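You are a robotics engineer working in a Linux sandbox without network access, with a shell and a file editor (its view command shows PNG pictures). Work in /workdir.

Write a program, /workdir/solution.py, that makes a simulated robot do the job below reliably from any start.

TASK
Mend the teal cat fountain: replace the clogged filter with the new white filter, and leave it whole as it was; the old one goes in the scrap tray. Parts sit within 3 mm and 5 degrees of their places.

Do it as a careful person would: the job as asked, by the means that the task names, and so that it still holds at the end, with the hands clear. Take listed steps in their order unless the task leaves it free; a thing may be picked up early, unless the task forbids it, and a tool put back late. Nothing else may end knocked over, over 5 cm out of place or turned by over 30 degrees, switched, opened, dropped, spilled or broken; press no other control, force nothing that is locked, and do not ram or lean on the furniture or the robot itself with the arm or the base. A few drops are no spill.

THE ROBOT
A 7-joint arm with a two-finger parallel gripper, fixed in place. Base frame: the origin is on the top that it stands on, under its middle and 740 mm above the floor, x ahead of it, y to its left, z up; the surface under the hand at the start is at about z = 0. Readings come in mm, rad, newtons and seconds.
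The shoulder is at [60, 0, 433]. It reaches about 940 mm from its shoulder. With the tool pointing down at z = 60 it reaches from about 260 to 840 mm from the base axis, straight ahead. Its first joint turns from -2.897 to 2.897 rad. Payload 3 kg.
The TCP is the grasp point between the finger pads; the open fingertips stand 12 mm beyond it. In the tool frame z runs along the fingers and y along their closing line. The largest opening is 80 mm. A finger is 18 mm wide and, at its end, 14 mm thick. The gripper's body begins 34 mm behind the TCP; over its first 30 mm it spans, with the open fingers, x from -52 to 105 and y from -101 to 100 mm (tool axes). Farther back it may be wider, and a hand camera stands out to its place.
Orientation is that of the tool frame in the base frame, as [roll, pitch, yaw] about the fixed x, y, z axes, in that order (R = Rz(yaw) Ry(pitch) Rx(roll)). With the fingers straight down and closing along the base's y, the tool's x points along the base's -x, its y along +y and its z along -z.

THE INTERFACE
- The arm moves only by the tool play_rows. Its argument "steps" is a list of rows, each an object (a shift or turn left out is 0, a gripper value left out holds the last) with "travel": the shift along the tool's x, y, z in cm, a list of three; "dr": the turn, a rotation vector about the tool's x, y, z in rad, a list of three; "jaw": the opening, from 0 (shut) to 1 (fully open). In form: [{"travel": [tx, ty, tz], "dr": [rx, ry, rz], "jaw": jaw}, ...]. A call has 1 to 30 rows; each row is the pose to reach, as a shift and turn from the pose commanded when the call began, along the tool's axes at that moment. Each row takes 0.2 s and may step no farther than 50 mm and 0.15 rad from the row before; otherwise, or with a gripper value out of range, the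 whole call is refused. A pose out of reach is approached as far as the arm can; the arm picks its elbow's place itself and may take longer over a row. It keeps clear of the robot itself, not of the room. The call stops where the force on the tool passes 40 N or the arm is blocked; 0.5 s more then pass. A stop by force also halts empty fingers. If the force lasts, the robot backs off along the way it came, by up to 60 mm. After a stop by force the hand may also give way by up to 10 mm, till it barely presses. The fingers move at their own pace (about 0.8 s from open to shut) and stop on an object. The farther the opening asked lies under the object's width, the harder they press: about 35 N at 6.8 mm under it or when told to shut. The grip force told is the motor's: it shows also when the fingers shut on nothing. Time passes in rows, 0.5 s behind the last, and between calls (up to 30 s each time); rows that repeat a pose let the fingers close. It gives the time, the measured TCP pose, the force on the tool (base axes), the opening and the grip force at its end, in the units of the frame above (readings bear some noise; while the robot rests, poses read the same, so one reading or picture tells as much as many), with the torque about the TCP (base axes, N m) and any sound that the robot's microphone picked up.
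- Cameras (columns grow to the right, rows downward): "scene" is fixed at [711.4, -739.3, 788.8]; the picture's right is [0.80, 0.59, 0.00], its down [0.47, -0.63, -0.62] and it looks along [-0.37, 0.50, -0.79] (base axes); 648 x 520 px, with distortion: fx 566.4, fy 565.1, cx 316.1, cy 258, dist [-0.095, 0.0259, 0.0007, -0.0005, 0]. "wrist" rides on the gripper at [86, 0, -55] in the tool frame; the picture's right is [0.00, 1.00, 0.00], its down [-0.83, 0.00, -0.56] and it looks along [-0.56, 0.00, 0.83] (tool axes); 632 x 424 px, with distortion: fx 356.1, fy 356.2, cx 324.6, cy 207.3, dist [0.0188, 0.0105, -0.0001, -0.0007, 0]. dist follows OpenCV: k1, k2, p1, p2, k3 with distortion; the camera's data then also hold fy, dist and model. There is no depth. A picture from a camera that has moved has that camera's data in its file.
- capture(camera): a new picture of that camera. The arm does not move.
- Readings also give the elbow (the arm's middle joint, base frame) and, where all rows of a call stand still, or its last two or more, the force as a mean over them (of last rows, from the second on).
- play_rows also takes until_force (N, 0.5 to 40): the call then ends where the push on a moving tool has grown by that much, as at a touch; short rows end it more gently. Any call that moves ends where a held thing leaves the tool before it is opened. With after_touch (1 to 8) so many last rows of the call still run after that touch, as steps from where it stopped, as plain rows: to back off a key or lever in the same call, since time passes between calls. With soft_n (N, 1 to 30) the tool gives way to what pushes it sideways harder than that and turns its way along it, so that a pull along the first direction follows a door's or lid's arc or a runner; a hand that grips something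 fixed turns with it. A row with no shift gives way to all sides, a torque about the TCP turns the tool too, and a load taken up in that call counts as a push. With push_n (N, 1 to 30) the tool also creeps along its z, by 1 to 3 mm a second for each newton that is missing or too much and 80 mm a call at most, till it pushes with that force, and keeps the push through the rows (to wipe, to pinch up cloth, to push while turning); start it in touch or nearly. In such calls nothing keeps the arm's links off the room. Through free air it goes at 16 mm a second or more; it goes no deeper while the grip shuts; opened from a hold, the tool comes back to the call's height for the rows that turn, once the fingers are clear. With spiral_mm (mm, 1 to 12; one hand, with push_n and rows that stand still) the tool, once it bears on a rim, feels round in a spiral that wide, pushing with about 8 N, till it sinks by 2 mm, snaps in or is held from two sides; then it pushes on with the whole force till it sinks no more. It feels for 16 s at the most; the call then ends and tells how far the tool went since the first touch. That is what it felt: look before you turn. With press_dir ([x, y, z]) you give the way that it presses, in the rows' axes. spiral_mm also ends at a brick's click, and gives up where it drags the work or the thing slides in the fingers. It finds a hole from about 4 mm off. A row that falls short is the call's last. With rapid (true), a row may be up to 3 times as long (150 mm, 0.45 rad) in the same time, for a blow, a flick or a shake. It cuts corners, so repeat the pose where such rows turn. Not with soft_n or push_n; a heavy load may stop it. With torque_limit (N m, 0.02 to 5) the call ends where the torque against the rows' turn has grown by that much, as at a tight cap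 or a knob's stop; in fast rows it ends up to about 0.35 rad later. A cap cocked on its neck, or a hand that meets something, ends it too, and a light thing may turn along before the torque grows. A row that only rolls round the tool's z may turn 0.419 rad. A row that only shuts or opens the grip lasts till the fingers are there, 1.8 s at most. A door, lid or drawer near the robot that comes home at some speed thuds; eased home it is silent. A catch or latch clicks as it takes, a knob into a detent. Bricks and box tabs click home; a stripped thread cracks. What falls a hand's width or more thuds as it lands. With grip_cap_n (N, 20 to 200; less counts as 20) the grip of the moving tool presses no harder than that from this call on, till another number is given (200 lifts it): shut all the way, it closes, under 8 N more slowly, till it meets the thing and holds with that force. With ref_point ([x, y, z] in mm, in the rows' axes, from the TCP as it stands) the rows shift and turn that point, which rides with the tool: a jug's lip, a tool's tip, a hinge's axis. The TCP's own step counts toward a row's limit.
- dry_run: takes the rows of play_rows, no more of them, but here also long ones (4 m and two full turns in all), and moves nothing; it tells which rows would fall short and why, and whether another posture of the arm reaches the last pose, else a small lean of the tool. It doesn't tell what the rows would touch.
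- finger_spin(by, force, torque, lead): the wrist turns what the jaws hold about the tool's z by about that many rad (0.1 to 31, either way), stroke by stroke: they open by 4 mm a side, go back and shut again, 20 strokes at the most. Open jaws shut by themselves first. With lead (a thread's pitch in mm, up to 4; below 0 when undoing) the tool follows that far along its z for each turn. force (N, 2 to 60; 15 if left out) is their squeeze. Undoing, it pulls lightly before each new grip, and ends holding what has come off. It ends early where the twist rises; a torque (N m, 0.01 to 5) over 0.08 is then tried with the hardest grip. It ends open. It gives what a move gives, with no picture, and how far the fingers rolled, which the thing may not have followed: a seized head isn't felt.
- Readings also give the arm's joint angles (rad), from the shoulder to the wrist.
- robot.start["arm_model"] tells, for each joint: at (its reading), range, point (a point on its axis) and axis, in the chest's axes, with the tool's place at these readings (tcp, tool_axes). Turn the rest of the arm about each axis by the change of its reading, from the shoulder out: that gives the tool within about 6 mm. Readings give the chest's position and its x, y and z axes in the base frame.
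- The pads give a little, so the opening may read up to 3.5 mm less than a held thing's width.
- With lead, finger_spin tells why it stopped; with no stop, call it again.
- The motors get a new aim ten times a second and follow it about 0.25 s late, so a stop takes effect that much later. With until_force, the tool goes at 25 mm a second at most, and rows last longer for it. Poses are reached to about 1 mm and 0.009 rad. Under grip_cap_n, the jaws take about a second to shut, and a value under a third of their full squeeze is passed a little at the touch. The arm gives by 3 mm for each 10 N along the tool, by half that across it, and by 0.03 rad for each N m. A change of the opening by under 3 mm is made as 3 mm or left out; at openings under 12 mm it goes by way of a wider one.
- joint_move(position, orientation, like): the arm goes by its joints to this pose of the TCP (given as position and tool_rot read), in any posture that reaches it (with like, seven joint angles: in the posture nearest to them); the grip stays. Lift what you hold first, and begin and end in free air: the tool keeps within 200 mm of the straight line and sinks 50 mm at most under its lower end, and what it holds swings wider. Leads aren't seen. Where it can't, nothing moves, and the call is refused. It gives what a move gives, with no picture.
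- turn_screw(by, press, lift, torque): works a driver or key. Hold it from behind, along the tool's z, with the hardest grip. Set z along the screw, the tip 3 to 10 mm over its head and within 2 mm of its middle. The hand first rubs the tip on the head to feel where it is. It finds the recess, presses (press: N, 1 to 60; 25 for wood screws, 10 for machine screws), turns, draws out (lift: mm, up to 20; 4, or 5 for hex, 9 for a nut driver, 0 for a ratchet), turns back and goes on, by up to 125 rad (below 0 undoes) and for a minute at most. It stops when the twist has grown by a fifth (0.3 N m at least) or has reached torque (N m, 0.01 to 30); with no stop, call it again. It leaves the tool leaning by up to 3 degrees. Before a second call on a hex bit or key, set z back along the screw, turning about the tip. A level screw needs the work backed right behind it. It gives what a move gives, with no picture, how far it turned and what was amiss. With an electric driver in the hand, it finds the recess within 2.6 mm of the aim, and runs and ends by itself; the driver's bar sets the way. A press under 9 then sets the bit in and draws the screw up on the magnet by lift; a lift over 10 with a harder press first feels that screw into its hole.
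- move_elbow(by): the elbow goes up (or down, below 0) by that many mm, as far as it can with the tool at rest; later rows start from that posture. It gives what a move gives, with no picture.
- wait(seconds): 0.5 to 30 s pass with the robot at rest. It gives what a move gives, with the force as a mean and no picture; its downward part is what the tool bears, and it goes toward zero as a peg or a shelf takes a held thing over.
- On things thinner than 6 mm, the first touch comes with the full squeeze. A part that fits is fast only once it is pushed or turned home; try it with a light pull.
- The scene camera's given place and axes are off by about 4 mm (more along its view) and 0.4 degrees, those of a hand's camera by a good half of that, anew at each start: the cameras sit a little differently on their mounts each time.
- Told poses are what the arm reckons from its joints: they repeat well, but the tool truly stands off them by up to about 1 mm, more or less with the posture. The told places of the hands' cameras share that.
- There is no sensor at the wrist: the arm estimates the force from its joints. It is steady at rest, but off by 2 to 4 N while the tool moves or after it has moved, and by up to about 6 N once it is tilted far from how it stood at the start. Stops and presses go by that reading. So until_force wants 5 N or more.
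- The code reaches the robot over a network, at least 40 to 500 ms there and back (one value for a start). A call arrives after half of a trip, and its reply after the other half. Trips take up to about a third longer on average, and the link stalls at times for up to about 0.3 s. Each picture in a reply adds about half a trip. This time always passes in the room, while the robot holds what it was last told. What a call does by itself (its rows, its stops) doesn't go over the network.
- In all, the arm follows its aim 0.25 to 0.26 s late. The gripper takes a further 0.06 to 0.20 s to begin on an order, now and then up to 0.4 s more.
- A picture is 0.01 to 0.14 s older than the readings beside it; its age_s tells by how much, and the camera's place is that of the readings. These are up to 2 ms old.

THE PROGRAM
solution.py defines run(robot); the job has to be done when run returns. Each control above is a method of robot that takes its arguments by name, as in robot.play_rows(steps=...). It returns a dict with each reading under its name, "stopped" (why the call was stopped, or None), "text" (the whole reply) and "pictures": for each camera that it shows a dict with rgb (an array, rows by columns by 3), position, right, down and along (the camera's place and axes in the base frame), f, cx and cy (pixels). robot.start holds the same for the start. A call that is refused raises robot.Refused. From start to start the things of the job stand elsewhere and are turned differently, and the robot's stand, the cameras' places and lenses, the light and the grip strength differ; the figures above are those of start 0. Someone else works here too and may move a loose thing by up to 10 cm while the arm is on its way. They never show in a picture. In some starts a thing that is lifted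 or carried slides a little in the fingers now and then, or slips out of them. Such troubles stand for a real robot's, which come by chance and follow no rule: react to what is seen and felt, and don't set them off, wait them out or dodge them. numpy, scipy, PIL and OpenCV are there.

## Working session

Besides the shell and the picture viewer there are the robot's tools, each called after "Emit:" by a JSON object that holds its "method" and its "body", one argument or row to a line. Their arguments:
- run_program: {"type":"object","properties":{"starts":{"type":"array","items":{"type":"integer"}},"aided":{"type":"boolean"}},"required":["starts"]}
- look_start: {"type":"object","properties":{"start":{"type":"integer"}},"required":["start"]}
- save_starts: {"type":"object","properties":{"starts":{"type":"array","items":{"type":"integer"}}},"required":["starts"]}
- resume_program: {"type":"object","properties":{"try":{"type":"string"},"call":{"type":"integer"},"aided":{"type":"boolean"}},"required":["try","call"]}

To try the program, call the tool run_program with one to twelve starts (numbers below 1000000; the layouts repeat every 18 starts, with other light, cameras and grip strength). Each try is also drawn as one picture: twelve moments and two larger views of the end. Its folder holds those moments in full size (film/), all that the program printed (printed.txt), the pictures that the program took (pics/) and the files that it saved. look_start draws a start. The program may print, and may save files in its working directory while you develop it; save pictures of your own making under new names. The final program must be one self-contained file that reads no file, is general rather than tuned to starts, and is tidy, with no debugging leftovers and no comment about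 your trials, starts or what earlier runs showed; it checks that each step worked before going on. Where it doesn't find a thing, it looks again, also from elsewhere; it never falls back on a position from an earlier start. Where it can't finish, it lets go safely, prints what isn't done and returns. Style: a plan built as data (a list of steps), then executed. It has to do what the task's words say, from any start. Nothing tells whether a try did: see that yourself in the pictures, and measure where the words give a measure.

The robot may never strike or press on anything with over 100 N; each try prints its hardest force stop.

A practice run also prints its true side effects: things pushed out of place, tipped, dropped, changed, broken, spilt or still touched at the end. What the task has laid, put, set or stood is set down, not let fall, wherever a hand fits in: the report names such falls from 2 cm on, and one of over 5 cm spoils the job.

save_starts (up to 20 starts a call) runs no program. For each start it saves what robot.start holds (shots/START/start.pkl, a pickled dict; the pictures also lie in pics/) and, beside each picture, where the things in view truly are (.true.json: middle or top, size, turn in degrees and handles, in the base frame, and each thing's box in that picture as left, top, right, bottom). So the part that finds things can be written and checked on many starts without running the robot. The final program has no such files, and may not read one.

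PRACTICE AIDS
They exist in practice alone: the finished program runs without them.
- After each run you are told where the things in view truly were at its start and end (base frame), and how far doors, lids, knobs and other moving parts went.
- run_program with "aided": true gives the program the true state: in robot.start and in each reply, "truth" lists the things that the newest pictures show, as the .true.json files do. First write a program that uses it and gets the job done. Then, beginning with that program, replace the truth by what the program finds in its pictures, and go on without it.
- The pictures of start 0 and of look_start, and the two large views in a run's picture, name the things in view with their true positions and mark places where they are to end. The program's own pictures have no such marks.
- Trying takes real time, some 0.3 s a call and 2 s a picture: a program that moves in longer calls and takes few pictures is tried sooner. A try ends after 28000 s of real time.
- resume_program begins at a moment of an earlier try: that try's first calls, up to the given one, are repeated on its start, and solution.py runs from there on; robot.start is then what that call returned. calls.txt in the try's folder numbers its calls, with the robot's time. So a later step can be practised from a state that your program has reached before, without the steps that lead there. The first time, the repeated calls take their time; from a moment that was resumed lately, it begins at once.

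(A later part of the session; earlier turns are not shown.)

```bash
cd /workdir; cat src/b_vision.py src/d_bench.py
```

```text
# ---------------------------------------------------------------- vision

class View:
    """One picture with its camera model, its colour classes and its edge strengths."""

    BINS = 12

    def __init__(self, picture, mount=np.zeros(6)):
        self.rgb = np.ascontiguousarray(picture["rgb"], np.uint8)
        self.size = np.array(self.rgb.shape[1::-1])
        self.focal = np.array([picture["f"], picture.get("fy", picture["f"])], float)
        self.centre = np.array([picture["cx"], picture["cy"]], float)
        self.dist = np.array(picture.get("dist", np.zeros(5)), float)
        self.told_origin = np.array(picture["position"], float)
        axes = np.array([picture["right"], picture["down"], picture["along"]], float).T
        self.told_axes = Rotation.from_matrix(axes).as_matrix()
        self.remount(mount)
        tone = cv2.GaussianBlur(np.sqrt(self.rgb.astype(np.float32) + 8), (0, 0), 0.7)
        self.gx, self.gy = cv2.Sobel(tone, -1, 1, 0) / 8, cv2.Sobel(tone, -1, 0, 1) / 8
        self.grain = max(0.03, float(np.median(np.linalg.norm(self.gx, axis=2))))
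        self.covered = np.zeros(self.rgb.shape[:2], np.uint8)

    def remount(self, mount):
        """Corrects the told camera pose by a shift and a turn, both in the camera's axes."""
        self.origin = self.told_origin + self.told_axes @ mount[:3]
        self.axes = self.told_axes @ spin(mount[3:])

    def project(self, points):
        q = (points - self.origin) @ self.axes
        depth = np.maximum(q[..., 2], 1.0)
        x, y = np.clip(q[..., 0] / depth, -1.3, 1.3), np.clip(q[..., 1] / depth, -1.3, 1.3)
        k1, k2, p1, p2, k3 = self.dist
        r2 = x * x + y * y
        k = 1 + r2 * (k1 + r2 * (k2 + r2 * k3))
        bent = np.stack([x * k + 2 * p1 * x * y + p2 * (r2 + 2 * x * x),
                         y * k + p1 * (r2 + 2 * y * y) + 2 * p2 * x * y], -1)
        return bent * self.focal + self.centre

    def normals(self, points, tangents):
        run = unit(self.project(points + 0.1 * tangents) - self.project(points))
        return np.stack([run[:, 1], -run[:, 0]], 1)

    def pixel_size(self, point):
        return np.linalg.norm(point - self.origin) / self.focal[0]

    def cover(self, points):
        """Leaves the convex hull of these points out of all searches."""
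        cv2.fillConvexPoly(self.covered, cv2.convexHull(np.rint(self.project(points)).astype(np.int32)), 1)

    def pick(self, image, uv):
        px = np.clip(np.rint(uv), 0, self.size - 1).astype(np.int32)
        return image[px[..., 1], px[..., 0]]

    def shows(self, uv):
        return np.all((uv >= 3) & (uv <= self.size - 4), axis=-1) & (self.pick(self.covered, uv) == 0)

    def tinted(self, tint, points):
        """Which of the points are in view and of that colour class."""
        uv = self.project(points)
        return self.shows(uv) & self.pick(self.tints[tint], uv)

    @cached_property
    def tints(self):
        colour = cv2.GaussianBlur(self.rgb.astype(np.float32), (0, 0), 1.0) + 4
        light = colour.sum(2)
        r, g, b = np.moveaxis(colour, 2, 0) / light
        tints = {"table": (b - g > 0.025) & (r - g > -0.12 * (b - g)) & (r - b < 0.03) & (light > 45),
                 "teal": (g - r > 0.04) & (b - r > 0.04),
                 "red": (r - g > 0.24) & (r - b > 0.24) & (np.abs(g - b) < 0.35 * (r - g)),
                 "yellow": (g - b > 0.15) & (r - g > -0.01),
                 "brown": (g - b > 0.03) & (r - b > 0.03)}
        tints["pale"] = np.ptp([r, g, b], axis=0) < 0.09
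        tints["mirror"] = tints["pale"] | tints["teal"]
        tints["paper"] = ~tints["table"] & (light > 200)
        return tints

    def strength(self, gx, gy, nx, ny):
        """The gradient across an edge of this normal, and how clear that edge is from 0 to 1."""
        across = np.sqrt(np.einsum("...c,...c", *[gx * nx + gy * ny] * 2))
        along = np.sqrt(np.einsum("...c,...c", *[gy * nx - gx * ny] * 2))
        clear = np.maximum(across - 1.5 * along - self.grain, 0)
        return across, clear / (clear + 2.5 * self.grain)

    @cached_property
    def edge_maps(self):
        """Edge clearness for each direction, widened by a pixel, less that of mere clutter."""
        maps = []
        for angle in np.pi * np.arange(self.BINS, dtype=np.float32) / self.BINS:
            wide = cv2.dilate(self.strength(self.gx, self.gy, np.cos(angle), np.sin(angle))[1], np.ones((3, 3)))
            maps.append(wide - 0.6 * cv2.blur(wide, (15, 15)))
        return np.array(maps)

    def scan(self, points, normals, shifts):
        """How well the edge points meet the picture's edges under each shift."""
        uv = self.project(points + shifts[:, None])
        shown = self.shows(uv)
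        px = np.clip(np.rint(uv), 0, self.size - 1).astype(np.int32)
        bins = np.rint(np.arctan2(normals[:, 1], normals[:, 0]) * self.BINS / np.pi).astype(int) % self.BINS
        found = self.edge_maps[bins, px[..., 1], px[..., 0]] * shown
        return found.sum(1) / np.maximum(shown.sum(1), max(12, 0.5 * len(points)))

    def match(self, uv, normals, sigma):
        """For each point, the offset to the picture's edge near it, the trust in it and its clearness."""
        reach = np.ceil(2.5 * sigma + 1)
        offsets = np.arange(-reach, reach + 0.1, 0.5)
        probes = (uv[:, None] + offsets[:, None] * normals[:, None]).astype(np.float32)
        gx, gy = (cv2.remap(g, probes, None, cv2.INTER_LINEAR) for g in (self.gx, self.gy))
        across, clear = self.strength(gx, gy, *normals.T[:, :, None, None])
        left, mid, right = across[:, :-2], across[:, 1:-1], across[:, 2:]
        peak = (mid > left) & (mid >= right) & self.shows(uv)[:, None]
        where = offsets[1:-1] + 0.25 * peak * (left - right) / np.where(peak, left - 2 * mid + right, -1)
        weight = peak * clear[:, 1:-1] * np.exp(-0.5 * (where / sigma) ** 2)
        total = weight.sum(1)
        offset = (weight * where).sum(1) / np.maximum(total, 1e-9)
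        return offset, total / (total + 0.25) / (1 + (offset / sigma) ** 2), weight.max(1)

    def slopes(self, points, normals):
        """Pixels across the edge for each mm that a point moves along the base's axes."""
        uv = self.project(points)
        return np.stack([((self.project(points + 0.01 * e) - uv) * normals).sum(1) / 0.01 for e in np.eye(3)], 1)


Fit = namedtuple("Fit", "bodies score")


def outline(view, bodies, others=(), spacing=4.0):
    """The edge points and normals of a group of bodies."""
    found = [b.edges(view, [o for o in (*bodies, *others) if o is not b], spacing) for b in bodies]
    return tuple(np.concatenate(column) for column in zip(*found))


def agreement(view, bodies, others=()):
    """From 0 to 1, how clearly the picture shows these bodies just there."""
    points, normals = outline(view, bodies, others)
    uv = view.project(points)
    shown = view.shows(uv).sum()
    if shown < 12:
        return 0.0
    return float(view.match(uv, normals, 1.0)[2].sum() / max(shown, 0.4 * len(points)))


def refine(view, bodies, others, spread, frame=np.eye(3)):
    """Moves a group onto the picture's edges; spread is the expected shift and turn along the frame's axes."""
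    stiffness, done = 1 / np.array(spread, float) ** 2, np.zeros(6)
    for sigma in (2.0, 1.4, 1.0, 0.8):
        points, normals = outline(view, bodies, others)
        if len(points) < 12:
            break
        for _ in range(2):
            pivot = bodies[0].middle
            offset, trust, _ = view.match(view.project(points), normals, sigma)
            slope = view.slopes(points, normals)
            jac = np.hstack([slope @ frame, np.cross(points - pivot, slope) @ frame])
            step = np.linalg.solve(jac.T @ (jac * trust[:, None]) + np.diag(stiffness),
                                   jac.T @ (trust * offset) - stiffness * done)
            done += step
            shift, turn = frame @ step[:3], spin(frame @ step[3:])
            points = pivot + (points - pivot) @ turn.T + shift
            bodies = [b.moved(shift, turn, pivot) for b in bodies]
    return Fit(bodies, agreement(view, bodies, others))


STANDING = (5, 5, 0.3, 1e-4, 1e-4, 1e-4)
TUMBLED = (5, 5, 4, 0.1, 0.1, 0.1)


def colouring(view, body, others):
    """From 0 to 1, how much of the body is in plain view and has its own colour."""
    probes = 0.85 * body.cloud + 0.15 * body.middle
    plain = probes[view.shows(view.project(probes))]
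    for other in others:
        plain = plain[~other.hides(plain, view.origin)]
    return view.tinted(body.tint, plain).sum() / max(len(plain), 0.8 * len(probes))


def best_of(fits, count):
    return sorted(fits, key=lambda fit: -fit.score)[:count]


def sweep(view, bodies, others, radius, count):
    """Rough fits of a group, shifted on its level by up to the radius."""
    first = bodies[0]
    pixel = view.pixel_size(first.middle)
    tile = max(12.0, 0.07 * pixel * view.focal[0])
    probes = first.cloud[::9] + disc(1.5 * tile, tile / 2)[:, None]
    shifts, scores = [], []
    for centre in disc(radius + 0.7 * tile, 2 * tile):
        if view.tinted(first.tint, probes + centre).mean(1).max() < (0.3 if len(bodies) == 1 else 0.03):
            continue
        near = disc(1.45 * tile, 2.2 * view.pixel_size(first.middle + centre))
        near = near[(np.abs(near).max(1) <= tile + pixel) & (np.linalg.norm(near + centre, axis=1) <= radius)]
        points, normals = outline(view, [b.moved(centre) for b in bodies], others, max(3.0, first.radius / pixel / 7))
        if len(near) and len(points):
            share = view.tinted(first.tint, first.cloud[::9] + (near + centre)[:, None]).mean(1)
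            weight = np.minimum(2 * share, 1) * min(len(points) / 30, 1) if len(bodies) == 1 else 1
            shifts.append(near + centre)
            scores.append(weight * view.scan(points, normals, near))
    if not shifts:
        return []
    shifts, scores = np.concatenate(shifts), np.concatenate(scores)
    return [Fit([b.moved(shifts[i]) for b in bodies], scores[i])
            for i in peaks(shifts, scores, max(4 * pixel, radius / 15), count)]


def search(view, groups, others, radius, count=3, spread=STANDING):
    """The best fits of any of the groups within the radius of where it is thought to be, best first."""
    rough = best_of([fit for group in groups for fit in sweep(view, group, others, radius, min(count, 4))], count)
    return best_of([refine(view, fit.bodies, others, spread) for fit in rough], count)


def fit_held(view, part, pose):
    """The best fit of a part that may have slid or turned between the pads of the tool at this pose."""
    steady = refine(view, [part], [], (2, 0.5, 0.4, 0.003, 0.003, 0.003), pose.axes)
    slides = np.array(list(product(np.arange(-10, 10, 0.7), [0], np.arange(-6, 26, 1.0)))) @ pose.axes.T
    rough = []
    for turn in np.arange(-0.5, 0.51, 0.05):
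        turned = part.moved(turn=spin(turn * pose.axes[:, 1]), pivot=pose.position)
        scores = view.scan(*outline(view, [turned], (), 8.0), slides)
        rough.append(Fit([turned.moved(slides[scores.argmax()])], scores.max()))
    slid, = best_of([refine(view, fit.bodies, [], (4, 0.5, 4, 0.01, 0.1, 0.01), pose.axes)
                     for fit in best_of(rough, 5)], 1)
    return slid if slid.score > steady.score + 0.06 else steady


def calibrate(views, bodies, depth):
    """The hand camera's error of mounting, from pictures of one standing group with the hand turned.

    Starts from the camera lying that much deeper along its view. Gives the agreement, the error and the group.
    """
    stiffness = 1 / np.array([3, 3, 5, 0.005, 0.005, 0.005, 10, 10]) ** 2
    known = depth * np.eye(8)[2]
    lhs, rhs = np.diag(stiffness), np.zeros(8)
    for view in views:
        view.remount(known[:6])
        for fit in search(view, [bodies], [], 20, 4)[:1]:
            jac = np.hstack([-view.told_axes, np.zeros((3, 3)), np.eye(3)[:, :2]])
            lhs, rhs = lhs + 10 * jac.T @ jac, rhs + 10 * jac.T @ (fit.bodies[0].foot - bodies[0].foot)
    known += np.linalg.solve(lhs, rhs)
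    for sigma in (2, 2, 1.5, 1, 1, 0.8, 0.8):
        lhs, rhs = np.diag(stiffness), -stiffness * known
        group = [b.moved(at_height(known[6:], 0)) for b in bodies]
        for view in views:
            view.remount(known[:6])
            points, normals = outline(view, group)
            offset, trust, _ = view.match(view.project(points), normals, sigma)
            slope = view.slopes(points, normals)
            jac = np.hstack([-slope @ view.told_axes, -np.cross(points - view.origin, slope) @ view.axes,
                             slope[:, :2]])
            lhs, rhs = lhs + jac.T @ (jac * trust[:, None]), rhs + jac.T @ (trust * offset)
        known += np.linalg.solve(lhs, rhs)
    return min(agreement(view, group) for view in views), known[:6], group


class Plan:
    """A grid on a level plane, for pictures laid out as seen from above."""

    def __init__(self, centre, half, cell, z=0.0):
        line = np.arange(-half, half + cell / 2, cell)
        x, y = np.meshgrid(centre[0] + line, centre[1] + line)
        self.cell, self.points = cell, np.stack([x, y, np.full_like(x, z)], -1)

    def of(self, tint, views):
        return np.any([view.tinted(tint, self.points) for view in views], axis=0)


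def best_place(plan, image, template):
    """Where on the plan the image answers best to the template, and how well."""
    score = cv2.filter2D(image.astype(np.float32), -1, template.astype(np.float32), borderType=cv2.BORDER_CONSTANT)
    spot = np.unravel_index(score.argmax(), score.shape)
    return plan.points[spot][:2], score[spot]


def find_tray(view, near, half):
    """The tray's (x, y, yaw), as a red patch of its size, or None."""
    levels = [Plan(near, half, 3.0, z) for z in (TRAY_FLOOR, TRAY_RIM)]
    red = np.array([plan.of("red", [view]) for plan in levels])
    shown = np.array([view.shows(view.project(plan.points)) for plan in levels])
    sides = 1.0 * red.all(0) - (shown & ~red).any(0)
    patch = Plan((0, 0), 93, 3.0).points
    best, most = None, 1.1
    for yaw in np.radians(np.arange(0, 180, 4)):
        beyond = (np.abs(patch @ spin(UP * yaw)[:, :2]) - np.array(TRAY_SIZE) / 2).max(-1)
        inside, outside = beyond < 0, (beyond >= 0) & (beyond < 12)
        spot, score = best_place(levels[0], sides, inside / inside.sum() - outside / outside.sum())
        if score > most:
            best, most = np.array([*spot, yaw]), score
    return best


def find_leaflet(views):
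    """The leaflet's (x, y, yaw), as a sheet that rises from the table along an edge of its width, or None."""
    plan = Plan((0, 0), 1100, 8.0)
    table = plan.of("table", views)
    sides = table.astype(np.float32) - (plan.of("paper", views) & ~table)
    patch = Plan((0, 0), 272, plan.cell).points
    places, scores = [], []
    for yaw in np.radians(np.arange(0, 360, 3)):
        along, behind = np.moveaxis(patch @ spin(UP * yaw)[:, :2], -1, 0)
        along, back, front = np.abs(along), np.abs(behind - 16) < 12, np.abs(behind + 16) < 12
        zones = ((front & (along < 260), 0.35), (back & (along < 200), -0.35), (back & (np.abs(along - 245) < 22), 0.3))
        spot, score = best_place(plan, sides, sum(share * zone / zone.sum() for zone, share in zones))
        places.append([*spot, yaw])
        scores.append(score)
    places, best, most = np.array(places), None, 0.12
    line = np.linspace(0.03, 0.97, 24)
    along = np.concatenate([2 * line - 1, 2 * line - 1, 0 * line - 1, 0 * line + 1])
    up = np.concatenate([0 * line, 0 * line + 1, line, line])
    level = np.arange(len(up)) < 2 * len(line)
    shifts = disc(36, 3)
    for i in peaks(places * [1, 1, 300], np.array(scores), 100, 5):
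        for turn in np.radians(np.arange(-3, 3.1, 1)):
            place = places[i] + [0, 0, turn]
            points = leaflet_points(place, along, up)
            tangents = unit(leaflet_points(place, along + 0.01 * level, up + 0.01 * ~level) - points)
            score = scores[i] * np.max([v.scan(points, v.normals(points, tangents), shifts) for v in views], axis=0)
            if score.max() > most:
                best, most = place + shifts[score.argmax()], score.max()
    return best




# ---------------------------------------------------------------- what stands where

class Bench:
    """What has been seen of the table and the things on it."""

    def __init__(self, shoulder):
        self.fountain, self.loose, self.lost = [], {}, {}
        self.vacant = {name: [] for name in KINDS}
        self.tray = self.leaflet = None
        self.plan = Plan(shoulder, 900, 6.0)
        self.bare = np.zeros(self.plan.points.shape[:2], bool)

    @property
    def bodies(self):
        return [*self.fountain, *self.loose.values()]

    @property
    def top(self):
        """The height of the fountain as it stands now."""
        return max(body.point(body.height)[2] for body in self.fountain)

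    def body(self, name):
        return next((body for body in self.bodies if body.name == name), None)

    def mounted(self, name):
        return any(body.name == name for body in self.fountain)

    def remove(self, name):
        self.fountain = [body for body in self.fountain if body.name != name]
        self.loose.pop(name, None)

    def lose(self, body):
        """Forgets how the part lies, but not where to begin looking for it."""
        self.remove(body.name)
        self.lost[body.name] = body.middle

    def put(self, body):
        """Notes a loose part; one that all but stands on the table is taken to do so."""
        if body.axis[2] < -0.3:
            body = body.toward(UP)
        if body.tilt < 0.1 and abs(body.foot[2]) < 3:
            body = Body(body.name, at_height(body.middle, 0))
        self.loose[body.name] = body

    def seat(self, name):
        """The part as it would sit in the fountain."""
        return Body(name, at_height(self.body(KINDS[name].guide).foot, KINDS[name].seat))

    def in_tray(self, point):
        offset = (point - at_height(self.tray, 0)) @ spin(UP * self.tray[2])
        return bool(np.all(np.abs(offset[:2]) < np.array(TRAY_SIZE) / 2))

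    def in_basin(self, point):
        basin = self.fountain[0]
        return point[2] < basin.height and np.linalg.norm((point - basin.foot)[:2]) < basin.radius

    def take_in(self, view):
        """Leaves the leaflet out of the view, and notes the bare table in it."""
        if self.leaflet is not None:
            view.cover(leaflet_points(self.leaflet, np.array([[-1], [1]]), np.array([0, 1])))
        self.bare |= self.plan.of("table", [view])
        return view

    def clouds(self):
        """Points on each of the things that the hand has to keep clear of."""
        clouds = [body.cloud for body in self.bodies]
        clouds.append(frame_points(PLATE_LOW, PLATE_HIGH))
        if self.tray is not None:
            half = np.array([*TRAY_SIZE, 0]) / 2
            rim = frame_points(-half, half + UP * TRAY_RIM)
            clouds.append(rim @ spin(UP * self.tray[2]).T + at_height(self.tray, 0))
        if self.leaflet is not None:
            clouds.append(leaflet_points(self.leaflet, np.linspace(-1, 1, 29)[:, None], np.linspace(0, 1, 21)))
            wall = leaflet_points(self.leaflet, np.linspace(-1.3, 1.3, 21), 1.35)
            clouds.append(np.concatenate([wall * [1, 1, 0] + UP * z for z in range(0, 600, 30)]))
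        return clouds

    def room(self):
        """For each cell of the plan, how far the bare table reaches around it."""
        bare = cv2.morphologyEx(self.bare.astype(np.uint8), cv2.MORPH_CLOSE, np.ones((3, 3), np.uint8))
        for cloud in self.clouds():
            cells = np.rint((cloud[:, :2] - self.plan.points[0, 0, :2]) / self.plan.cell).astype(np.int32)
            cv2.fillConvexPoly(bare, cv2.convexHull(cells), 0)
        return self.plan.cell * cv2.distanceTransform(bare, cv2.DIST_L2, 5)

    def block(self, point, radius):
        self.bare &= np.linalg.norm(self.plan.points - at_height(point, 0), axis=2) > radius


def frame_points(low, high):
    """Points round the upper edge of a box."""
    turn = np.array([[low[0], low[1]], [high[0], low[1]], [high[0], high[1]], [low[0], high[1]]])
    edge = np.linspace(turn, np.roll(turn, 1, 0), 20).reshape(-1, 2)
    return np.column_stack([edge, np.full(len(edge), high[2])])
```

```bash
cd /workdir; cat dev/wrap.py; echo ------; cat dev/x5.py; echo ------; cat dev/sumr.py; echo -----; cat dev/e9.py; echo ----; cat dev/common.py; ls dev; ls runs | tail -30
```

```text
# ======== development wrapper (not part of the final program)
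import pickle as _pk, time as _tm, traceback as _tb
import builtins as _bi
_tf = open('trace.txt', 'w')
def print(*a, **k):
    _bi.print(*a, file=_tf, flush=True)
    if not str(a[0]).startswith(' '): _bi.print(*[str(x)[-420:] for x in a])
np.set_printoptions(precision=1, suppress=True, linewidth=200)
def _slim(o):
    o = dict(o)
    if 'pictures' in o: o['pictures'] = {c: {k: v for k, v in p.items() if k != 'rgb'} for c, p in o['pictures'].items()}
    return o
class _Rec:
    def __init__(s, robot):
        s.r, s.start, s.Refused, s.log, s.n = robot, robot.start, robot.Refused, [('start', {}, _slim(robot.start))], 0
    def __getattr__(s, name):
        def call(**kw):
            out = getattr(s.r, name)(**kw); s.n += 1
            s.log.append((name, kw, _slim(out)))
            if name == 'capture': print('  #%d pic %s' % (s.n, kw['camera']))
            elif 'position' in out:
                print('  #%d t%.0f %s n%d %s p %s rot %s q %s F %s w %s %s' % (s.n, out['time'], '' if name == 'play_rows' else name, len(kw.get('steps', [])), {k: v for k, v in kw.items() if k not in ('steps', 'position', 'orientation', 'like')} or '', out['position'], np.round(out['tool_rot'], 2).tolist(), np.array(out['joint angles']), np.array(out['ft_force']), out['width'], (out['stopped'] or '')[:200].replace("the force on the tool changed by as much as was asked; the commanded pose now lies on the row's line, as far along as the tool got", 'touch')), {k: v for k, v in out.items() if k not in s.start and k not in ('truth',) and 'mean' not in k and 'joints allow' not in k and 'stopped in' not in k} or '')
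            return out
        return call
def _trace(cls, name, show):
    f = getattr(cls, name) if cls else globals()[name]
    def g(*a, **k):
        t = _tm.process_time(); out = f(*a, **k)
        print('   ', name, show(a, out), '%.1fs' % (_tm.process_time() - t)); return out
    setattr(cls, name, g) if cls else globals().__setitem__(name, g)
_b = lambda b: '%s %s tilt %.1f head %.0f' % (b.name, b.foot, np.degrees(b.tilt), np.degrees(bearing(b.axis)))
_trace(None, 'search', lambda a, o: 'n%d r%d ' % (len(a[1]), a[3]) + (_b(o[0].bodies[0]) + ' col %.2f ' % colouring(a[0], o[0].bodies[0], a[2]) if o else a[1][0][0].name) + str([round(f.score, 2) for f in o[:3]]))
_trace(None, 'calibrate', lambda a, o: '%.2f %s %s' % (o[0], o[1][:3], np.degrees(o[1][3:]) * 10))
_trace(None, 'find_tray', lambda a, o: o)
_trace(None, 'find_leaflet', lambda a, o: o)
_trace(Job, 'measure_held', lambda a, o: 'HELD %s %s lean %.1f agree %.2f' % (a[0].held.name, a[0].held.foot, np.degrees(a[0].held_lean()), agreement(a[1], [a[0].carried()])))
_trace(Job, 'free_spot', lambda a, o: o)
_trace(Job, 'lower', lambda a, o: 'short %.1f' % o)
_trace(Job, 'plan_grip', lambda a, o: '%s %s' % (_b(a[1]), {k: round(float(v), 2) for k, v in o[0].keywords.items()}))
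_now = [None, None]
def _told(step):
    def action(job, *a):
        if _now[1] != step.words: print(' STEP', step.words)
        _now[:] = job, step.words
        return step.action(job, *a)
    return step._replace(action=action)
PLAN = [_told(s) for s in PLAN]
_detour = detour
def detour(*a):
    print('DETOUR', a); return [_told(s) for s in _detour(*a)]
_run = run
def run(robot):
    rec = _Rec(robot)
    try: _run(rec)
    except Exception: print(_tb.format_exc())
    finally:
        _pk.dump(rec.log, open('log.pkl', 'wb'))
------

# ---- artificial drops
import sys as _sys
_drops = {}
_move = Job.move
def _dropping(self, poses, opening=None):
    words = _now[1]
    if self.held and words in _drops and _sys._getframe(1).f_code.co_name == 'travel':
        share = _drops.pop(words)
        k = max(1, int(share * len(poses)))
        _move(self, poses[:k])
        print('DROP', self.held.name, self.carried().foot, 'fountain', self.bench.fountain[0].foot)
        self.arm.grip(min(80, self.arm.width + 12)); self.arm.follow([self.arm.aim] * 3); self.arm.grip(0)
        self.arm.reading = dict(self.arm.reading, stopped='the held thing left the tool')
        self.check_grip()
    return _move(self, poses, opening)
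Job.move = _dropping
_run2 = run
def run(robot):
    rng = np.random.default_rng(int(np.asarray(robot.start['pictures']['scene']['rgb']).sum()))
    steps = [s.words for s in PLAN if s.parts]
    for i in rng.choice(len(steps), 2, replace=False):
        _drops[steps[i]] = round(float(rng.uniform(0.1, 1.0)), 2)
    print(' DROPS', _drops)
    _run2(robot)
------
import sys,glob,re,pickle,numpy as np
for r in sorted(glob.glob(f'/workdir/runs/{sys.argv[1]}_*'),key=lambda r:int(r.split('start')[1])):
    L=open(r+'/trace.txt').read().split('\n'); out=[]; mq=0
    for l in L:
        if l.startswith(' STEP'): out.append('|'+l.split()[-1][:2] if 'put the' not in l else '|scr')
        elif l.startswith('  #') and ' pic ' not in l:
            h=re.search(r"'heard': '([^']*)'",l); n=re.search(r' n(\d+) ',l).group(1)
            q=[float(x) for x in re.search(r' q \[([^\]]*)\]',l).group(1).split()]; mq=max(mq,abs(q[2]),abs(q[4]))
            if 'push_n' in l:
                w=re.search(r"first touch': \[([^\]]*)\]",l); out.append('SP%s(%s)'%(re.search(r"push_n': (\d+)",l).group(1),w.group(1).replace(' ','') if w else ''))
            if h and not(h.group(1)=='pop' and n=='6'): out.append(h.group(1)+('@n'+n if 'pop' in h.group(1) else ''))
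            if 'leant' in l: out.append('LEANT')
            if 'out of reach' in l: out.append('OOR')
        elif 'lower short' in l:
            v=float(l.split()[2])
            if v>1.9: out.append('s%.0f'%v)
        elif 'HELD' in l:
            m=re.search(r'\[([^\]]*)\] lean (\S+) agree (\S+)',l); f=[float(x) for x in m.group(1).split()]
            if abs(float(m.group(2)))>2 or float(m.group(3))<0.42 or abs(f[0])>2.5 or min(abs(f[2]-g) for g in (14,16,28,29,30,42))>2.5: out.append('H%s/%s/%s'%(f,m.group(2),m.group(3)))
        elif l and not l.startswith(' ') and not l.startswith('The fountain is'): out.append('!!'+l.split(':')[-1][-40:])
    print(r.split('_')[-1],'q%.1f'%mq,' '.join(out[2:]))
-----
import glob,pickle,numpy as np,re,collections
S=collections.defaultdict(list)
for r in sorted(glob.glob('/workdir/runs/0[123]*_start*')):
    try: T=open(r+'/trace.txt').read().split('\n')
    except: continue
    step=None
    for i,l in enumerate(T):
        if l.startswith(' STEP'): step=l[6:]; first=True
        if step and step.startswith('take off') and ' n6  p' in l and first and ' n2  p' in T[i-1]:
            F=lambda l:float(re.search(r' F \[([^\]]*)\]',l).group(1).split()[2])
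            h=[re.search(r"'heard': '([^']*)'",x) for x in T[i-3:i+2]]
            S[step].append((r.split('/')[-1],round(F(T[i-1])-F(l),1),[x.group(1) if x else '' for x in h])); first=False
for k,v in S.items():
    print(k,len(v),collections.Counter(str(x[2]) for x in v).most_common(6)); print('   ',[x for x in v if x[1]>5])
----
import sys, glob, pickle, json, time, os
src=''.join(open(f).read() for f in sorted(glob.glob('/workdir/src/*.py')))
exec(compile(src,'sol','exec'))
np.set_printoptions(precision=2,suppress=True,linewidth=200)
def things(s):
    o={}
    for k in (s%18,s%18+18):
        for c in ('scene','wrist'):
            for t in json.load(open(f'/workdir/shots/{k}/pics/000_{c}.true.json'))['things']: o[t['name']]=t
    return o
def draw(v,bodies,scale=1,crop=None,text=''):
    im=cv2.resize(v.rgb[:,:,::-1],None,fx=scale,fy=scale,interpolation=cv2.INTER_CUBIC if scale>=1 else cv2.INTER_AREA)
    for b in bodies:
        p,n=b.edges(v,[o for o in bodies if o is not b]); uv=v.project(p)
        for u in (uv[v.shows(uv)]+.5)*scale-.5: cv2.circle(im,(int(round(u[0]*16)),int(round(u[1]*16))),int(max(8,16*scale/3)),(0,0,255),-1,cv2.LINE_AA,4)
    if crop: im=im[int(crop[1]*scale):int(crop[3]*scale),int(crop[0]*scale):int(crop[2]*scale)].copy()
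    cv2.putText(im,text,(4,14),0,0.45,(0,255,255),1)
    return im
def tile(ims,cols,out='/workdir/pics/a.png'):
    h=max(i.shape[0] for i in ims); w=max(i.shape[1] for i in ims); rows=(len(ims)+cols-1)//cols
    W=np.zeros((rows*h,cols*w,3),np.uint8)
    for k,i in enumerate(ims): W[k//cols*h:k//cols*h+i.shape[0],k%cols*w:k%cols*w+i.shape[1]]=i
    cv2.imwrite(out,W)

def pic(run, n):
    f=glob.glob(f'/workdir/runs/{run}/pics/{n:03d}_*.png')[0]
    d=json.load(open(f[:-4]+'.json')); d['rgb']=cv2.imread(f)[:,:,::-1]; return d
def tool_pose(d):
    cam=np.array([d['right'],d['down'],d['along']]).T
    C=np.array([[0,1,0],[-0.8270,0,-0.5622],[-0.5622,0,0.8270]]).T
    R=Rotation.from_matrix(cam@C.T).as_matrix()
    return Pose(np.array(d['position'])-R@[86,0,-55],R)
def wview(run,n,width=80,mount=np.zeros(6)):
    d=pic(run,n); v=View(d,mount); v.pose=tool_pose(d)
    for box in finger_boxes(width): v.cover(corners(box,v.pose))
    return v

import re
def runlog(run):
    """[(call number, View with .pose/.width/.truth, trace lines that follow)] of a run's wrist pictures, and its mount"""
    log=pickle.load(open(f'/workdir/runs/{run}/log.pkl','rb'))
    T=open(f'/workdir/runs/{run}/trace.txt').read().split('\n')
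    cal=[re.match(r'\s+calibrate (\S+) \[([^\]]*)\] \[([^\]]*)\]',l) for l in T]; cal=max((c for c in cal if c),key=lambda c:float(c.group(1)))
    mount=np.r_[[float(x) for x in cal.group(2).split()],np.radians([float(x)/10 for x in cal.group(3).split()])]
    files=sorted(f for f in glob.glob(f'/workdir/runs/{run}/pics/*.png'))[2:]
    caps=[i for i,c in enumerate(log) if c[0]=='capture']
    out=[]
    for i,f in zip(caps,files):
        k=next(n for n,l in enumerate(T) if l.startswith('  #%d pic'%i)); lines=[]
        for l in T[k+1:]:
            if l.startswith('  #'): break
            lines.append(l)
        r=next(c[2] for c in log[i::-1] if 'position' in c[2])
        out.append(dict(n=i,file=f,lines=lines,reading=r,truth=log[i][2].get('truth'),cam=log[i][1]['camera'],mount=mount))
    return out
def view_of(e):
    d=json.load(open(e['file'][:-4]+'.json')); d['rgb']=cv2.imread(e['file'])[:,:,::-1]
    v=View(d,e['mount']*(e['cam']=='wrist')); r=e['reading']
    v.pose=Pose(np.array(r['position']),Rotation.from_euler('xyz',r['tool_rot']).as_matrix())
    for box in finger_boxes(r['width']): v.cover(corners(box,v.pose))
    return v
def nums(s): return np.array([float(x) for x in re.search(r'\[([^\]]*)\]',s).group(1).split()])
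ba.pkl
ba.py
common.py
ds8.py
e1.py
e2.py
e3.py
e4.py
e5.py
e6.py
e7.py
e8.py
e9.py
jumps.py
keys.py
last.py
lay.py
lib0.py
m1.py
m2.py
mont.py
prof.py
slips.py
sp1.py
sp2.py
sumr.py
t1.py
t2.py
t3.py
t4.py
t5.py
t6.py
v0.py
vis.py
wrap.py
x1.py
x2.py
x3.py
x4.py
x5.py
x6.py
x7.py
yaws.py
034_start10
034_start13
034_start15
034_start2
034_start27
034_start3
034_start4
034_start5
034_start6
034_start7
034_start9
035_start10
036_start13
037_start10
038_start10
039_start10
040_start10
041_start10
042_start10
043_start10
044_start10
045_start13
046_start9
047_start10
048_start10
049_start10
050_start10
051_start10
052_start10
053_start10
```

```bash
cd /workdir; grep -n "STEP" runs/034_start10/trace.txt | head; awk '/STEP take off the spout/,/STEP take off the pump/' runs/034_start10/trace.txt | cut -c1-230 | grep -v "search\|plan_grip" | head -70; python dev/e9.py | cut -c1-600
```

```text
1: STEP find the fountain
6: STEP calibrate the hand camera
34: STEP find the tray and the white filter
38: STEP take off the spout
59: STEP take off the dish
105: STEP take off the riser pipe
 STEP take off the spout
  #9 t32  n17  p [265.4, 347.6, 160.3] rot [3.14, 0.0, -2.09] q [ 1.5  0.3 -0.4  2.7  0.4  0.2 -0.3] F [-0.6 -0.7  1.9] w 55.0  
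  #10 pic wrist
  #11 t36  n12 {'until_force': 6} p [266.2, 348.6, 109.9] rot [3.14, 0.0, -2.09] q [ 1.4  0.4 -0.2  2.6  0.7  0.1 -0.5] F [ 0.4 -1.1  0.4] w 55.0  
  #12 t38  n2  p [266.2, 348.6, 109.9] rot [3.14, 0.0, -2.09] q [ 1.4  0.4 -0.2  2.6  0.7  0.1 -0.5] F [ 0.6 -0.8  0.5] w 33.9  
  #13 t39  n2  p [266.6, 348.4, 109.9] rot [3.14, 0.0, -2.09] q [ 1.4  0.4 -0.2  2.6  0.7  0.1 -0.5] F [ 0.2 -0.4  0.7] w 31.0  
  #14 t41  n2  p [266.6, 348.4, 109.9] rot [3.14, 0.0, -2.09] q [ 1.4  0.4 -0.2  2.6  0.7  0.1 -0.5] F [ 0.2 -0.3  0.7] w 30.7  
  #15 t43  n6  p [266.8, 348.0, 117.0] rot [3.14, 0.0, -2.09] q [ 1.4  0.4 -0.2  2.6  0.6  0.2 -0.5] F [-1.1 -0.1  1.5] w 30.7  {'heard': 'pop'}
    free_spot (array([479.9, 420. ,   0. ]), np.float64(0.0)) 2.0s
  #16 t49  n18  p [480.0, 420.7, 39.7] rot [3.14, -0.01, -2.09] q [ 1.1  0.9 -0.3  1.9  0.5  0.4 -0.6] F [-0.1 -2.4  2.1] w 30.7  
  #17 pic wrist
    measure_held HELD spout [ 1.1  0.  13.6] lean -0.3 agree 0.73 0.4s
  #18 t54  n13 {'until_force': 6} p [480.4, 421.1, 13.3] rot [3.14, -0.01, -2.09] q [ 1.1  1.  -0.3  1.8  0.6  0.4 -0.6] F [-1.1 -0.3  1.2] w 30.7 stopped in row 13: touch 
    lower short -0.3 0.0s
  #19 t55  n2  p [480.4, 421.1, 13.2] rot [3.14, -0.01, -2.09] q [ 1.1  1.  -0.3  1.8  0.6  0.4 -0.6] F [-1.2 -0.1  0.7] w 44.8  
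  #20 t56  n3  p [480.3, 421.5, 63.4] rot [3.14, -0.01, -2.09] q [ 1.1  0.8 -0.3  1.9  0.5  0.5 -0.6] F [ 0.3 -0.2  0.3] w 44.8  
  #21 pic wrist
 STEP take off the dish
  #22 t61  n14  p [265.4, 347.5, 140.4] rot [-3.14, 0.0, -2.08] q [ 1.5  0.3 -0.3  2.7  0.5  0.2 -0.4] F [-1.9 -1.9  1.2] w 56.8  
  #23 pic wrist
  #24 t65  n11 {'until_force': 6} p [265.9, 347.7, 90.6] rot [-3.14, 0.0, -2.08] q [ 1.3  0.5 -0.1  2.6  0.6  0.1 -0.5] F [-0.6 -1.7  0.5] w 56.8  
  #25 t66  n2  p [265.8, 347.6, 90.6] rot [-3.14, 0.0, -2.08] q [ 1.3  0.5 -0.1  2.6  0.6  0.1 -0.5] F [-0.7 -1.9  0.6] w 35.8  
  #26 t68  n2  p [265.8, 347.6, 90.6] rot [-3.14, 0.0, -2.08] q [ 1.3  0.5 -0.1  2.6  0.6  0.1 -0.5] F [-0.7 -1.5  0.4] w 33.1  
  #27 t69  n2  p [265.8, 347.6, 90.6] rot [-3.14, 0.0, -2.08] q [ 1.3  0.5 -0.1  2.6  0.6  0.1 -0.5] F [-0.5 -1.7  0.2] w 33.0  
  #28 t72  n6  p [265.8, 348.1, 98.3] rot [-3.14, 0.0, -2.08] q [ 1.3  0.5 -0.1  2.6  0.6  0.1 -0.5] F [-1.2 -1.9  1.1] w 33.0  
    free_spot (array([ 47.9, 372. ,   0. ]), np.float64(0.0)) 0.0s
  #29 t74  n7  p [221.5, 352.6, 178.6] rot [-3.14, 0.0, -2.08] q [ 1.7  0.2 -0.5  2.7  0.3  0.3 -0.1] F [-1.   0.2  0.4] w 33.0  
DROP ['take off the dish', 45] [221.6 352.7 162.9] fountain [266.  347.6   0. ]
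  #30 t75  n2  p [221.5, 352.6, 178.4] rot [-3.14, 0.0, -2.08] q [ 1.7  0.2 -0.5  2.7  0.3  0.3 -0.1] F [-0.7  0.   1.3] w 45.0  
  #31 t76  n3  p [221.5, 352.5, 178.3] rot [-3.14, 0.0, -2.08] q [ 1.7  0.2 -0.5  2.7  0.3  0.3 -0.1] F [-0.9  0.1  1.2] w 45.0  
  #32 t78  n2  p [221.5, 352.5, 178.3] rot [-3.14, 0.0, -2.08] q [ 1.7  0.2 -0.5  2.7  0.3  0.3 -0.1] F [-0.7  0.   1.1] w 0.0  
While trying to take off the dish: the dish slipped out of the fingers.
  #33 t80  n5  p [221.4, 353.2, 230.4] rot [3.14, 0.0, -2.0] q [ 1.8 -0.1 -0.7  2.8 -0.1  0.4  0.1] F [0.8 0.6 0.2] w 80.0  
  #34 pic wrist
  #35 t87  n16  p [181.8, 354.0, 128.8] rot [-3.14, 0.0, -2.87] q [ 1.6  0.3 -0.2  2.7  0.6  0.1  0.6] F [-0.9 -1.5  0.4] w 57.0  
  #36 t88 joint_move n0  p [181.6, 354.0, 129.0] rot [-3.14, 0.0, -2.87] q [ 1.6  0.3 -0.2  2.7  0.6  0.1  0.6] F [-0.8 -1.8  0.3] w 57.0  
  #37 pic wrist
  #38 t92  n11 {'until_force': 6} p [182.1, 353.7, 79.2] rot [-3.14, 0.0, -2.87] q [ 1.4  0.5  0.   2.7  0.7 -0.   0.5] F [-0.9  0.5  1.6] w 57.0  
  #39 t94  n2  p [182.1, 353.6, 79.3] rot [-3.14, 0.0, -2.87] q [ 1.4  0.5  0.   2.7  0.7 -0.   0.5] F [-0.9  0.6  1.6] w 36.0  
  #40 t95  n2  p [181.9, 353.6, 79.2] rot [-3.14, 0.0, -2.87] q [ 1.4  0.5  0.   2.7  0.7 -0.   0.5] F [-1.2  0.5  2. ] w 33.6  
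  #41 t97  n2  p [182.0, 353.6, 79.2] rot [-3.14, 0.0, -2.87] q [ 1.4  0.5  0.   2.7  0.7 -0.   0.5] F [-1.4  0.2  1.9] w 33.3  
  #42 t99  n6  p [182.8, 353.9, 87.8] rot [-3.14, 0.0, -2.87] q [ 1.4  0.5 -0.   2.7  0.6  0.   0.5] F [-0.6 -2.6  0.7] w 33.3  
    free_spot (array([ 47.9, 372. ,   0. ]), np.float64(0.0)) 0.0s
  #43 t102  n15  p [47.5, 371.7, 41.7] rot [-3.14, 0.0, -2.87] q [ 1.6  0.6  0.1  2.6  0.6 -0.1  0.8] F [ 0.1 -1.8  0.3] w 33.3  
  #44 pic wrist
    measure_held HELD dish [ 0.1  0.7 16.2] lean 0.1 agree 0.80 1.4s
  #45 t108  n12 {'until_force': 6} p [48.1, 371.6, 16.3] rot [-3.14, 0.0, -2.87] q [ 1.6  0.7  0.1  2.6  0.6 -0.2  0.8] F [ 0.2 -0.4 -0.5] w 33.3 stopped in row 12: touch 
    lower short -0.1 0.0s
  #46 t109  n2  p [48.2, 371.6, 16.3] rot [-3.14, 0.0, -2.87] q [ 1.6  0.7  0.1  2.6  0.6 -0.2  0.8] F [-0.1 -0.7 -0.1] w 47.4  
  #47 t111  n3  p [48.0, 372.0, 66.0] rot [3.14, 0.0, -2.87] q [ 1.7  0.5  0.1  2.6  0.6 -0.1  0.9] F [-0.8 -2.   0.9] w 47.4  
  #48 pic wrist
 STEP take off the riser pipe
  #49 t116  n19  p [266.7, 347.8, 138.9] rot [3.13, 0.0, -2.09] q [ 1.5  0.3 -0.3  2.7  0.6  0.2 -0.4] F [ 1.2 -1.9 -0.5] w 37.3  
  #50 pic wrist
  #51 t120  n11 {'until_force': 6} p [266.1, 347.5, 88.0] rot [3.14, 0.0, -2.09] q [ 1.3  0.5 -0.1  2.6  0.7  0.1 -0.6] F [-0.1  0.1 -0.9] w 37.3  
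  #52 t122  n2  p [265.8, 347.7, 88.0] rot [3.14, -0.0, -2.09] q [ 1.3  0.5 -0.1  2.6  0.7  0.1 -0.6] F [-0.3 -1.3 -0.2] w 16.3  
  #53 t123  n2  p [266.1, 347.6, 88.0] rot [3.14, -0.0, -2.09] q [ 1.3  0.5 -0.1  2.6  0.7  0.1 -0.6] F [-0.4 -1.6 -0.2] w 13.4  
  #54 t124  n2  p [266.1, 347.6, 88.0] rot [3.14, -0.0, -2.09] q [ 1.3  0.5 -0.1  2.6  0.7  0.1 -0.6] F [-0.5 -1.3 -0.1] w 13.1  
  #55 t126  n6  p [265.9, 348.2, 91.9] rot [3.14, -0.0, -2.09] q [ 1.3  0.5 -0.1  2.6  0.7  0.1 -0.5] F [ -1.1  -0.6 -13.8] w 13.1  
  #56 t128  n2  p [265.6, 346.7, 101.2] rot [3.14, 0.0, -2.08] q [ 1.3  0.5 -0.2  2.6  0.7  0.1 -0.5] F [  0.9  -0.8 -12.7] w 13.1  
While trying to take off the riser pipe: the arm did not get there (out of reach).
    free_spot (array([239.9, 564. ,   0. ]), np.float64(0.0)) 0.0s
  #57 t132  n17  p [241.1, 564.7, 87.2] rot [3.14, 0.0, -2.08] q [ 1.6  0.8 -0.3  2.   0.5  0.5 -0.1] F [ -0.6  -0.6 -13.1] w 13.1 stopped in row 17: the force on the tool passed its limit at 40 N (the readings are from after the 
While trying to take off the riser pipe: the arm did not get there (stopped in row 17: the force on the tool passed its limit at 40 N (the readings are from after the stop); the commanded pose is now the measured one).
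    free_spot (array([239.9, 564. ,   0. ]), np.float64(0.0)) 0.0s
  #58 t134  n4  p [239.8, 565.0, 86.9] rot [3.14, 0.01, -2.08] q [ 1.6  0.8 -0.3  2.   0.5  0.5 -0.1] F [ -0.3  -2.9 -10.4] w 13.1 stopped in row 4: the force on the tool passed its limit at 41 N (the readings are from after the s
While trying to take off the riser pipe: the arm did not get there (stopped in row 4: the force on the tool passed its limit at 41 N (the readings are from after the stop); the commanded pose is now the measured one).
    free_spot (array([239.9, 564. ,   0. ]), np.float64(0.0)) 0.0s
  #59 t135  n4  p [239.5, 563.1, 88.0] rot [3.14, 0.01, -2.08] q [ 1.6  0.8 -0.3  2.   0.5  0.5 -0.1] F [ -2.1  -2.9 -11.2] w 13.1 stopped in row 4: the force on the tool passed its limit at 45 N (the readings are from after the s
While trying to take off the riser pipe: the arm did not get there (stopped in row 4: the force on the tool passed its limit at 45 N (the readings are from after the stop); the commanded pose is now the measured one).
take off the spout 71 [("['', '', '', 'pop', '']", 65), ("['', 'pop', '', '', '']", 4), ("['', 'pop, pop', 'snap', '', '']", 1), ("['', '', 'pop', '', '']", 1)]
    []
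take off the dish 69 [("['', '', '', '', '']", 69)]
    [('034_start27', 6.2, ['', '', '', '', ''])]
take off the riser pipe 55 [("['', '', '', 'pop', '']", 53), ("['', 'pop', '', '', '']", 1), ("['', '', '', '', '']", 1)]
    [('034_start10', 13.7, ['', '', '', '', ''])]
take off the pump cover 53 [("['', '', '', 'pop', '']", 53)]
    []
```

```bash
cd /workdir; cat dev/x7.py; cat solution.py | head -60; nproc; ls runs/034_start10
```

```text
# ---- a part dropped at a set offset from the fountain's axis
import os as _os, sys as _sys
_move = Job.move
def _dropping(self, poses, opening=None):
    if _case and self.held and _now[1] == _case[0] and _sys._getframe(1).f_code.co_name == 'travel':
        c = self.bench.fountain[0].foot; r = _case[1]
        top = max(p.position[2] for p in poses)
        off = lambda p: np.linalg.norm((p.position - c)[:2])
        if _case[0].startswith('take'):
            d = unit(at_height(poses[-1].position - c, 0))
            up = Pose(at_height(self.arm.aim.position, top), self.arm.aim.axes)
            _move(self, line(self.arm.aim, up) + line(up, shifted(up, d * r)))
        elif off(poses[-1]) < 30:
            d = unit(at_height(poses[0].position - c, 0))
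            _move(self, poses); _move(self, line(self.arm.aim, shifted(self.arm.aim, d * r)))
        else:
            return _move(self, poses, opening)
        print('DROP', _case, self.carried().foot, 'fountain', c); _case.clear()
        self.arm.grip(min(80, self.arm.width + 12)); self.arm.follow([self.arm.aim] * 3); self.arm.grip(0)
        self.arm.reading = dict(self.arm.reading, stopped='the held thing left the tool')
        self.check_grip()
    return _move(self, poses, opening)
Job.move = _dropping
_case = []
_run2 = run
def run(robot):
    _case[:] = _CASES[int(_os.getcwd().split('start')[-1])]
    _run2(robot)
"""Replaces the clogged filter of the cat fountain.

The fountain is a loose stack on the basin's post: filter, pump cover, riser pipe, dish, spout.
The upper parts are set aside on free table, the filters are changed and the stack is built up again.
All parts are round, so each is found by fitting its profile to the edges in a picture.
Lengths are in mm, angles in rad, forces in N; places are in the base frame.
"""
from collections import namedtuple
from contextlib import suppress
from functools import cached_property, partial
from itertools import cycle, product

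import cv2
import numpy as np
from scipy.spatial.distance import cdist
from scipy.spatial.transform import Rotation

# profile: (radius, height) corners; seat: height of its foot in the whole fountain; guide: the part that it
# goes onto; grips: (height over its foot, opening), first where it stands, then where it has fallen over;
# rests: the tilts in degrees at which it lies still on a level floor; tint: its colour class.
Kind = namedtuple("Kind", "profile seat guide grips rests tint")
RING = [(14.1, 0), (22.1, 0), (23.5, 1.4), (23.5, 30.4), (22.1, 31.8), (14.1, 31.8)]
RING_GRIPS = [(16, 45.7), (24, 45.7), (8, 45.7)]
KINDS = {
    "basin": Kind([(0, 0), (84.3, 0), (93.6, 62.6), (89.4, 62.6), (79.9, 11.6), (75, 6.5), (32.4, 6.5),
                   (32.4, 9.6), (30, 9.6), (30, 6.5), (12.8, 6.5), (12.8, 37.3), (11.8, 38.7), (4.8, 38.7),
                   (4.8, 59.6), (3.7, 61.8), (0, 61.8)], 0, None, [], [0], "teal"),
    "clogged filter": Kind(RING, 7, "basin", [(30, 45.7), *RING_GRIPS], [0, 90], "brown"),
    "white filter": Kind(RING, 7, "basin", [(28, 45.7), *RING_GRIPS], [0, 90], "pale"),
    "pump cover": Kind([(24.6, 0), (28.6, 0), (28.6, 36.8), (26.6, 38.9), (5.9, 38.9), (5.9, 36), (24.6, 36)],
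                       7, "basin", [(29, 56), (20, 56), (29, 56), (9, 56)], [0, 90, 180], "pale"),
    "riser pipe": Kind([(6, 0), (18.1, 0), (18.1, 2.3), (11.4, 2.9), (12.1, 27.5), (7.1, 27.5), (7.1, 60.2),
                        (5.9, 61.5), (3.7, 61.5), (3.7, 22), (6, 22)],
                       46.9, "basin", [(42, 13.3), (19, 23), (42, 13.3)], [0, 101], "pale"),
    "dish": Kind([(7.4, 0), (58, 0), (66.1, 12.4), (64.4, 12.4), (57, 1), (17, 1), (17, 18.3), (16, 19.5),
                  (7.4, 19.5)], 74.8, "riser pipe", [(16, 32.9), (16, 32.9)], [0], "pale"),
    "spout": Kind([(7.5, 0), (16.1, 0), (16.1, 15.8), (12.9, 20.7), (2.7, 23.8), (2.7, 12), (7.5, 12)],
                  96.9, "riser pipe", [(14, 31), (8, 31), (1, 31), (14, 31)], [0, 90, 178], "yellow"),
}
WHOLE = ("basin", "clogged filter", "pump cover", "riser pipe", "dish", "spout")
# How the dish can lean on the riser pipe or the basin: its middle's distance from their axis and height, its tilt.
LEANING = [(17, 104, 71), (31, 68, 71), (37, 65, 66), (42, 63, 62), (48, 60, 56), (28, 98, 42), (36, 99, 35),
           (45, 99, 28), (54, 95, 24), (128, 50, 46), (136, 45, 40), (144, 41, 34), (152, 38, 29)]
SNAPS = ("pump cover", "riser pipe", "spout")
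TRAY_SIZE, TRAY_RIM, TRAY_FLOOR = (120, 100), 22, 4
LEAFLET_HALF, LEAFLET_LEAN, LEAFLET_TOP = 210, 153, 265
PLATE_LOW, PLATE_HIGH, POLE = (-220, -160, 0), (135, 225, 100), np.array([-180, 175, 0])
UP = np.array([0.0, 0.0, 1.0])


class Trouble(Exception):
    """A step did not work out and may be tried again."""


class Missing(Trouble):
    """A thing shows in none of the pictures."""


class Buried(Trouble):
    """A part has fallen into the basin and a mounted one is over it; the arguments are their names."""
2
calls.txt
film
film.png
log.pkl
pics
printed.txt
solution.py
trace.txt
```

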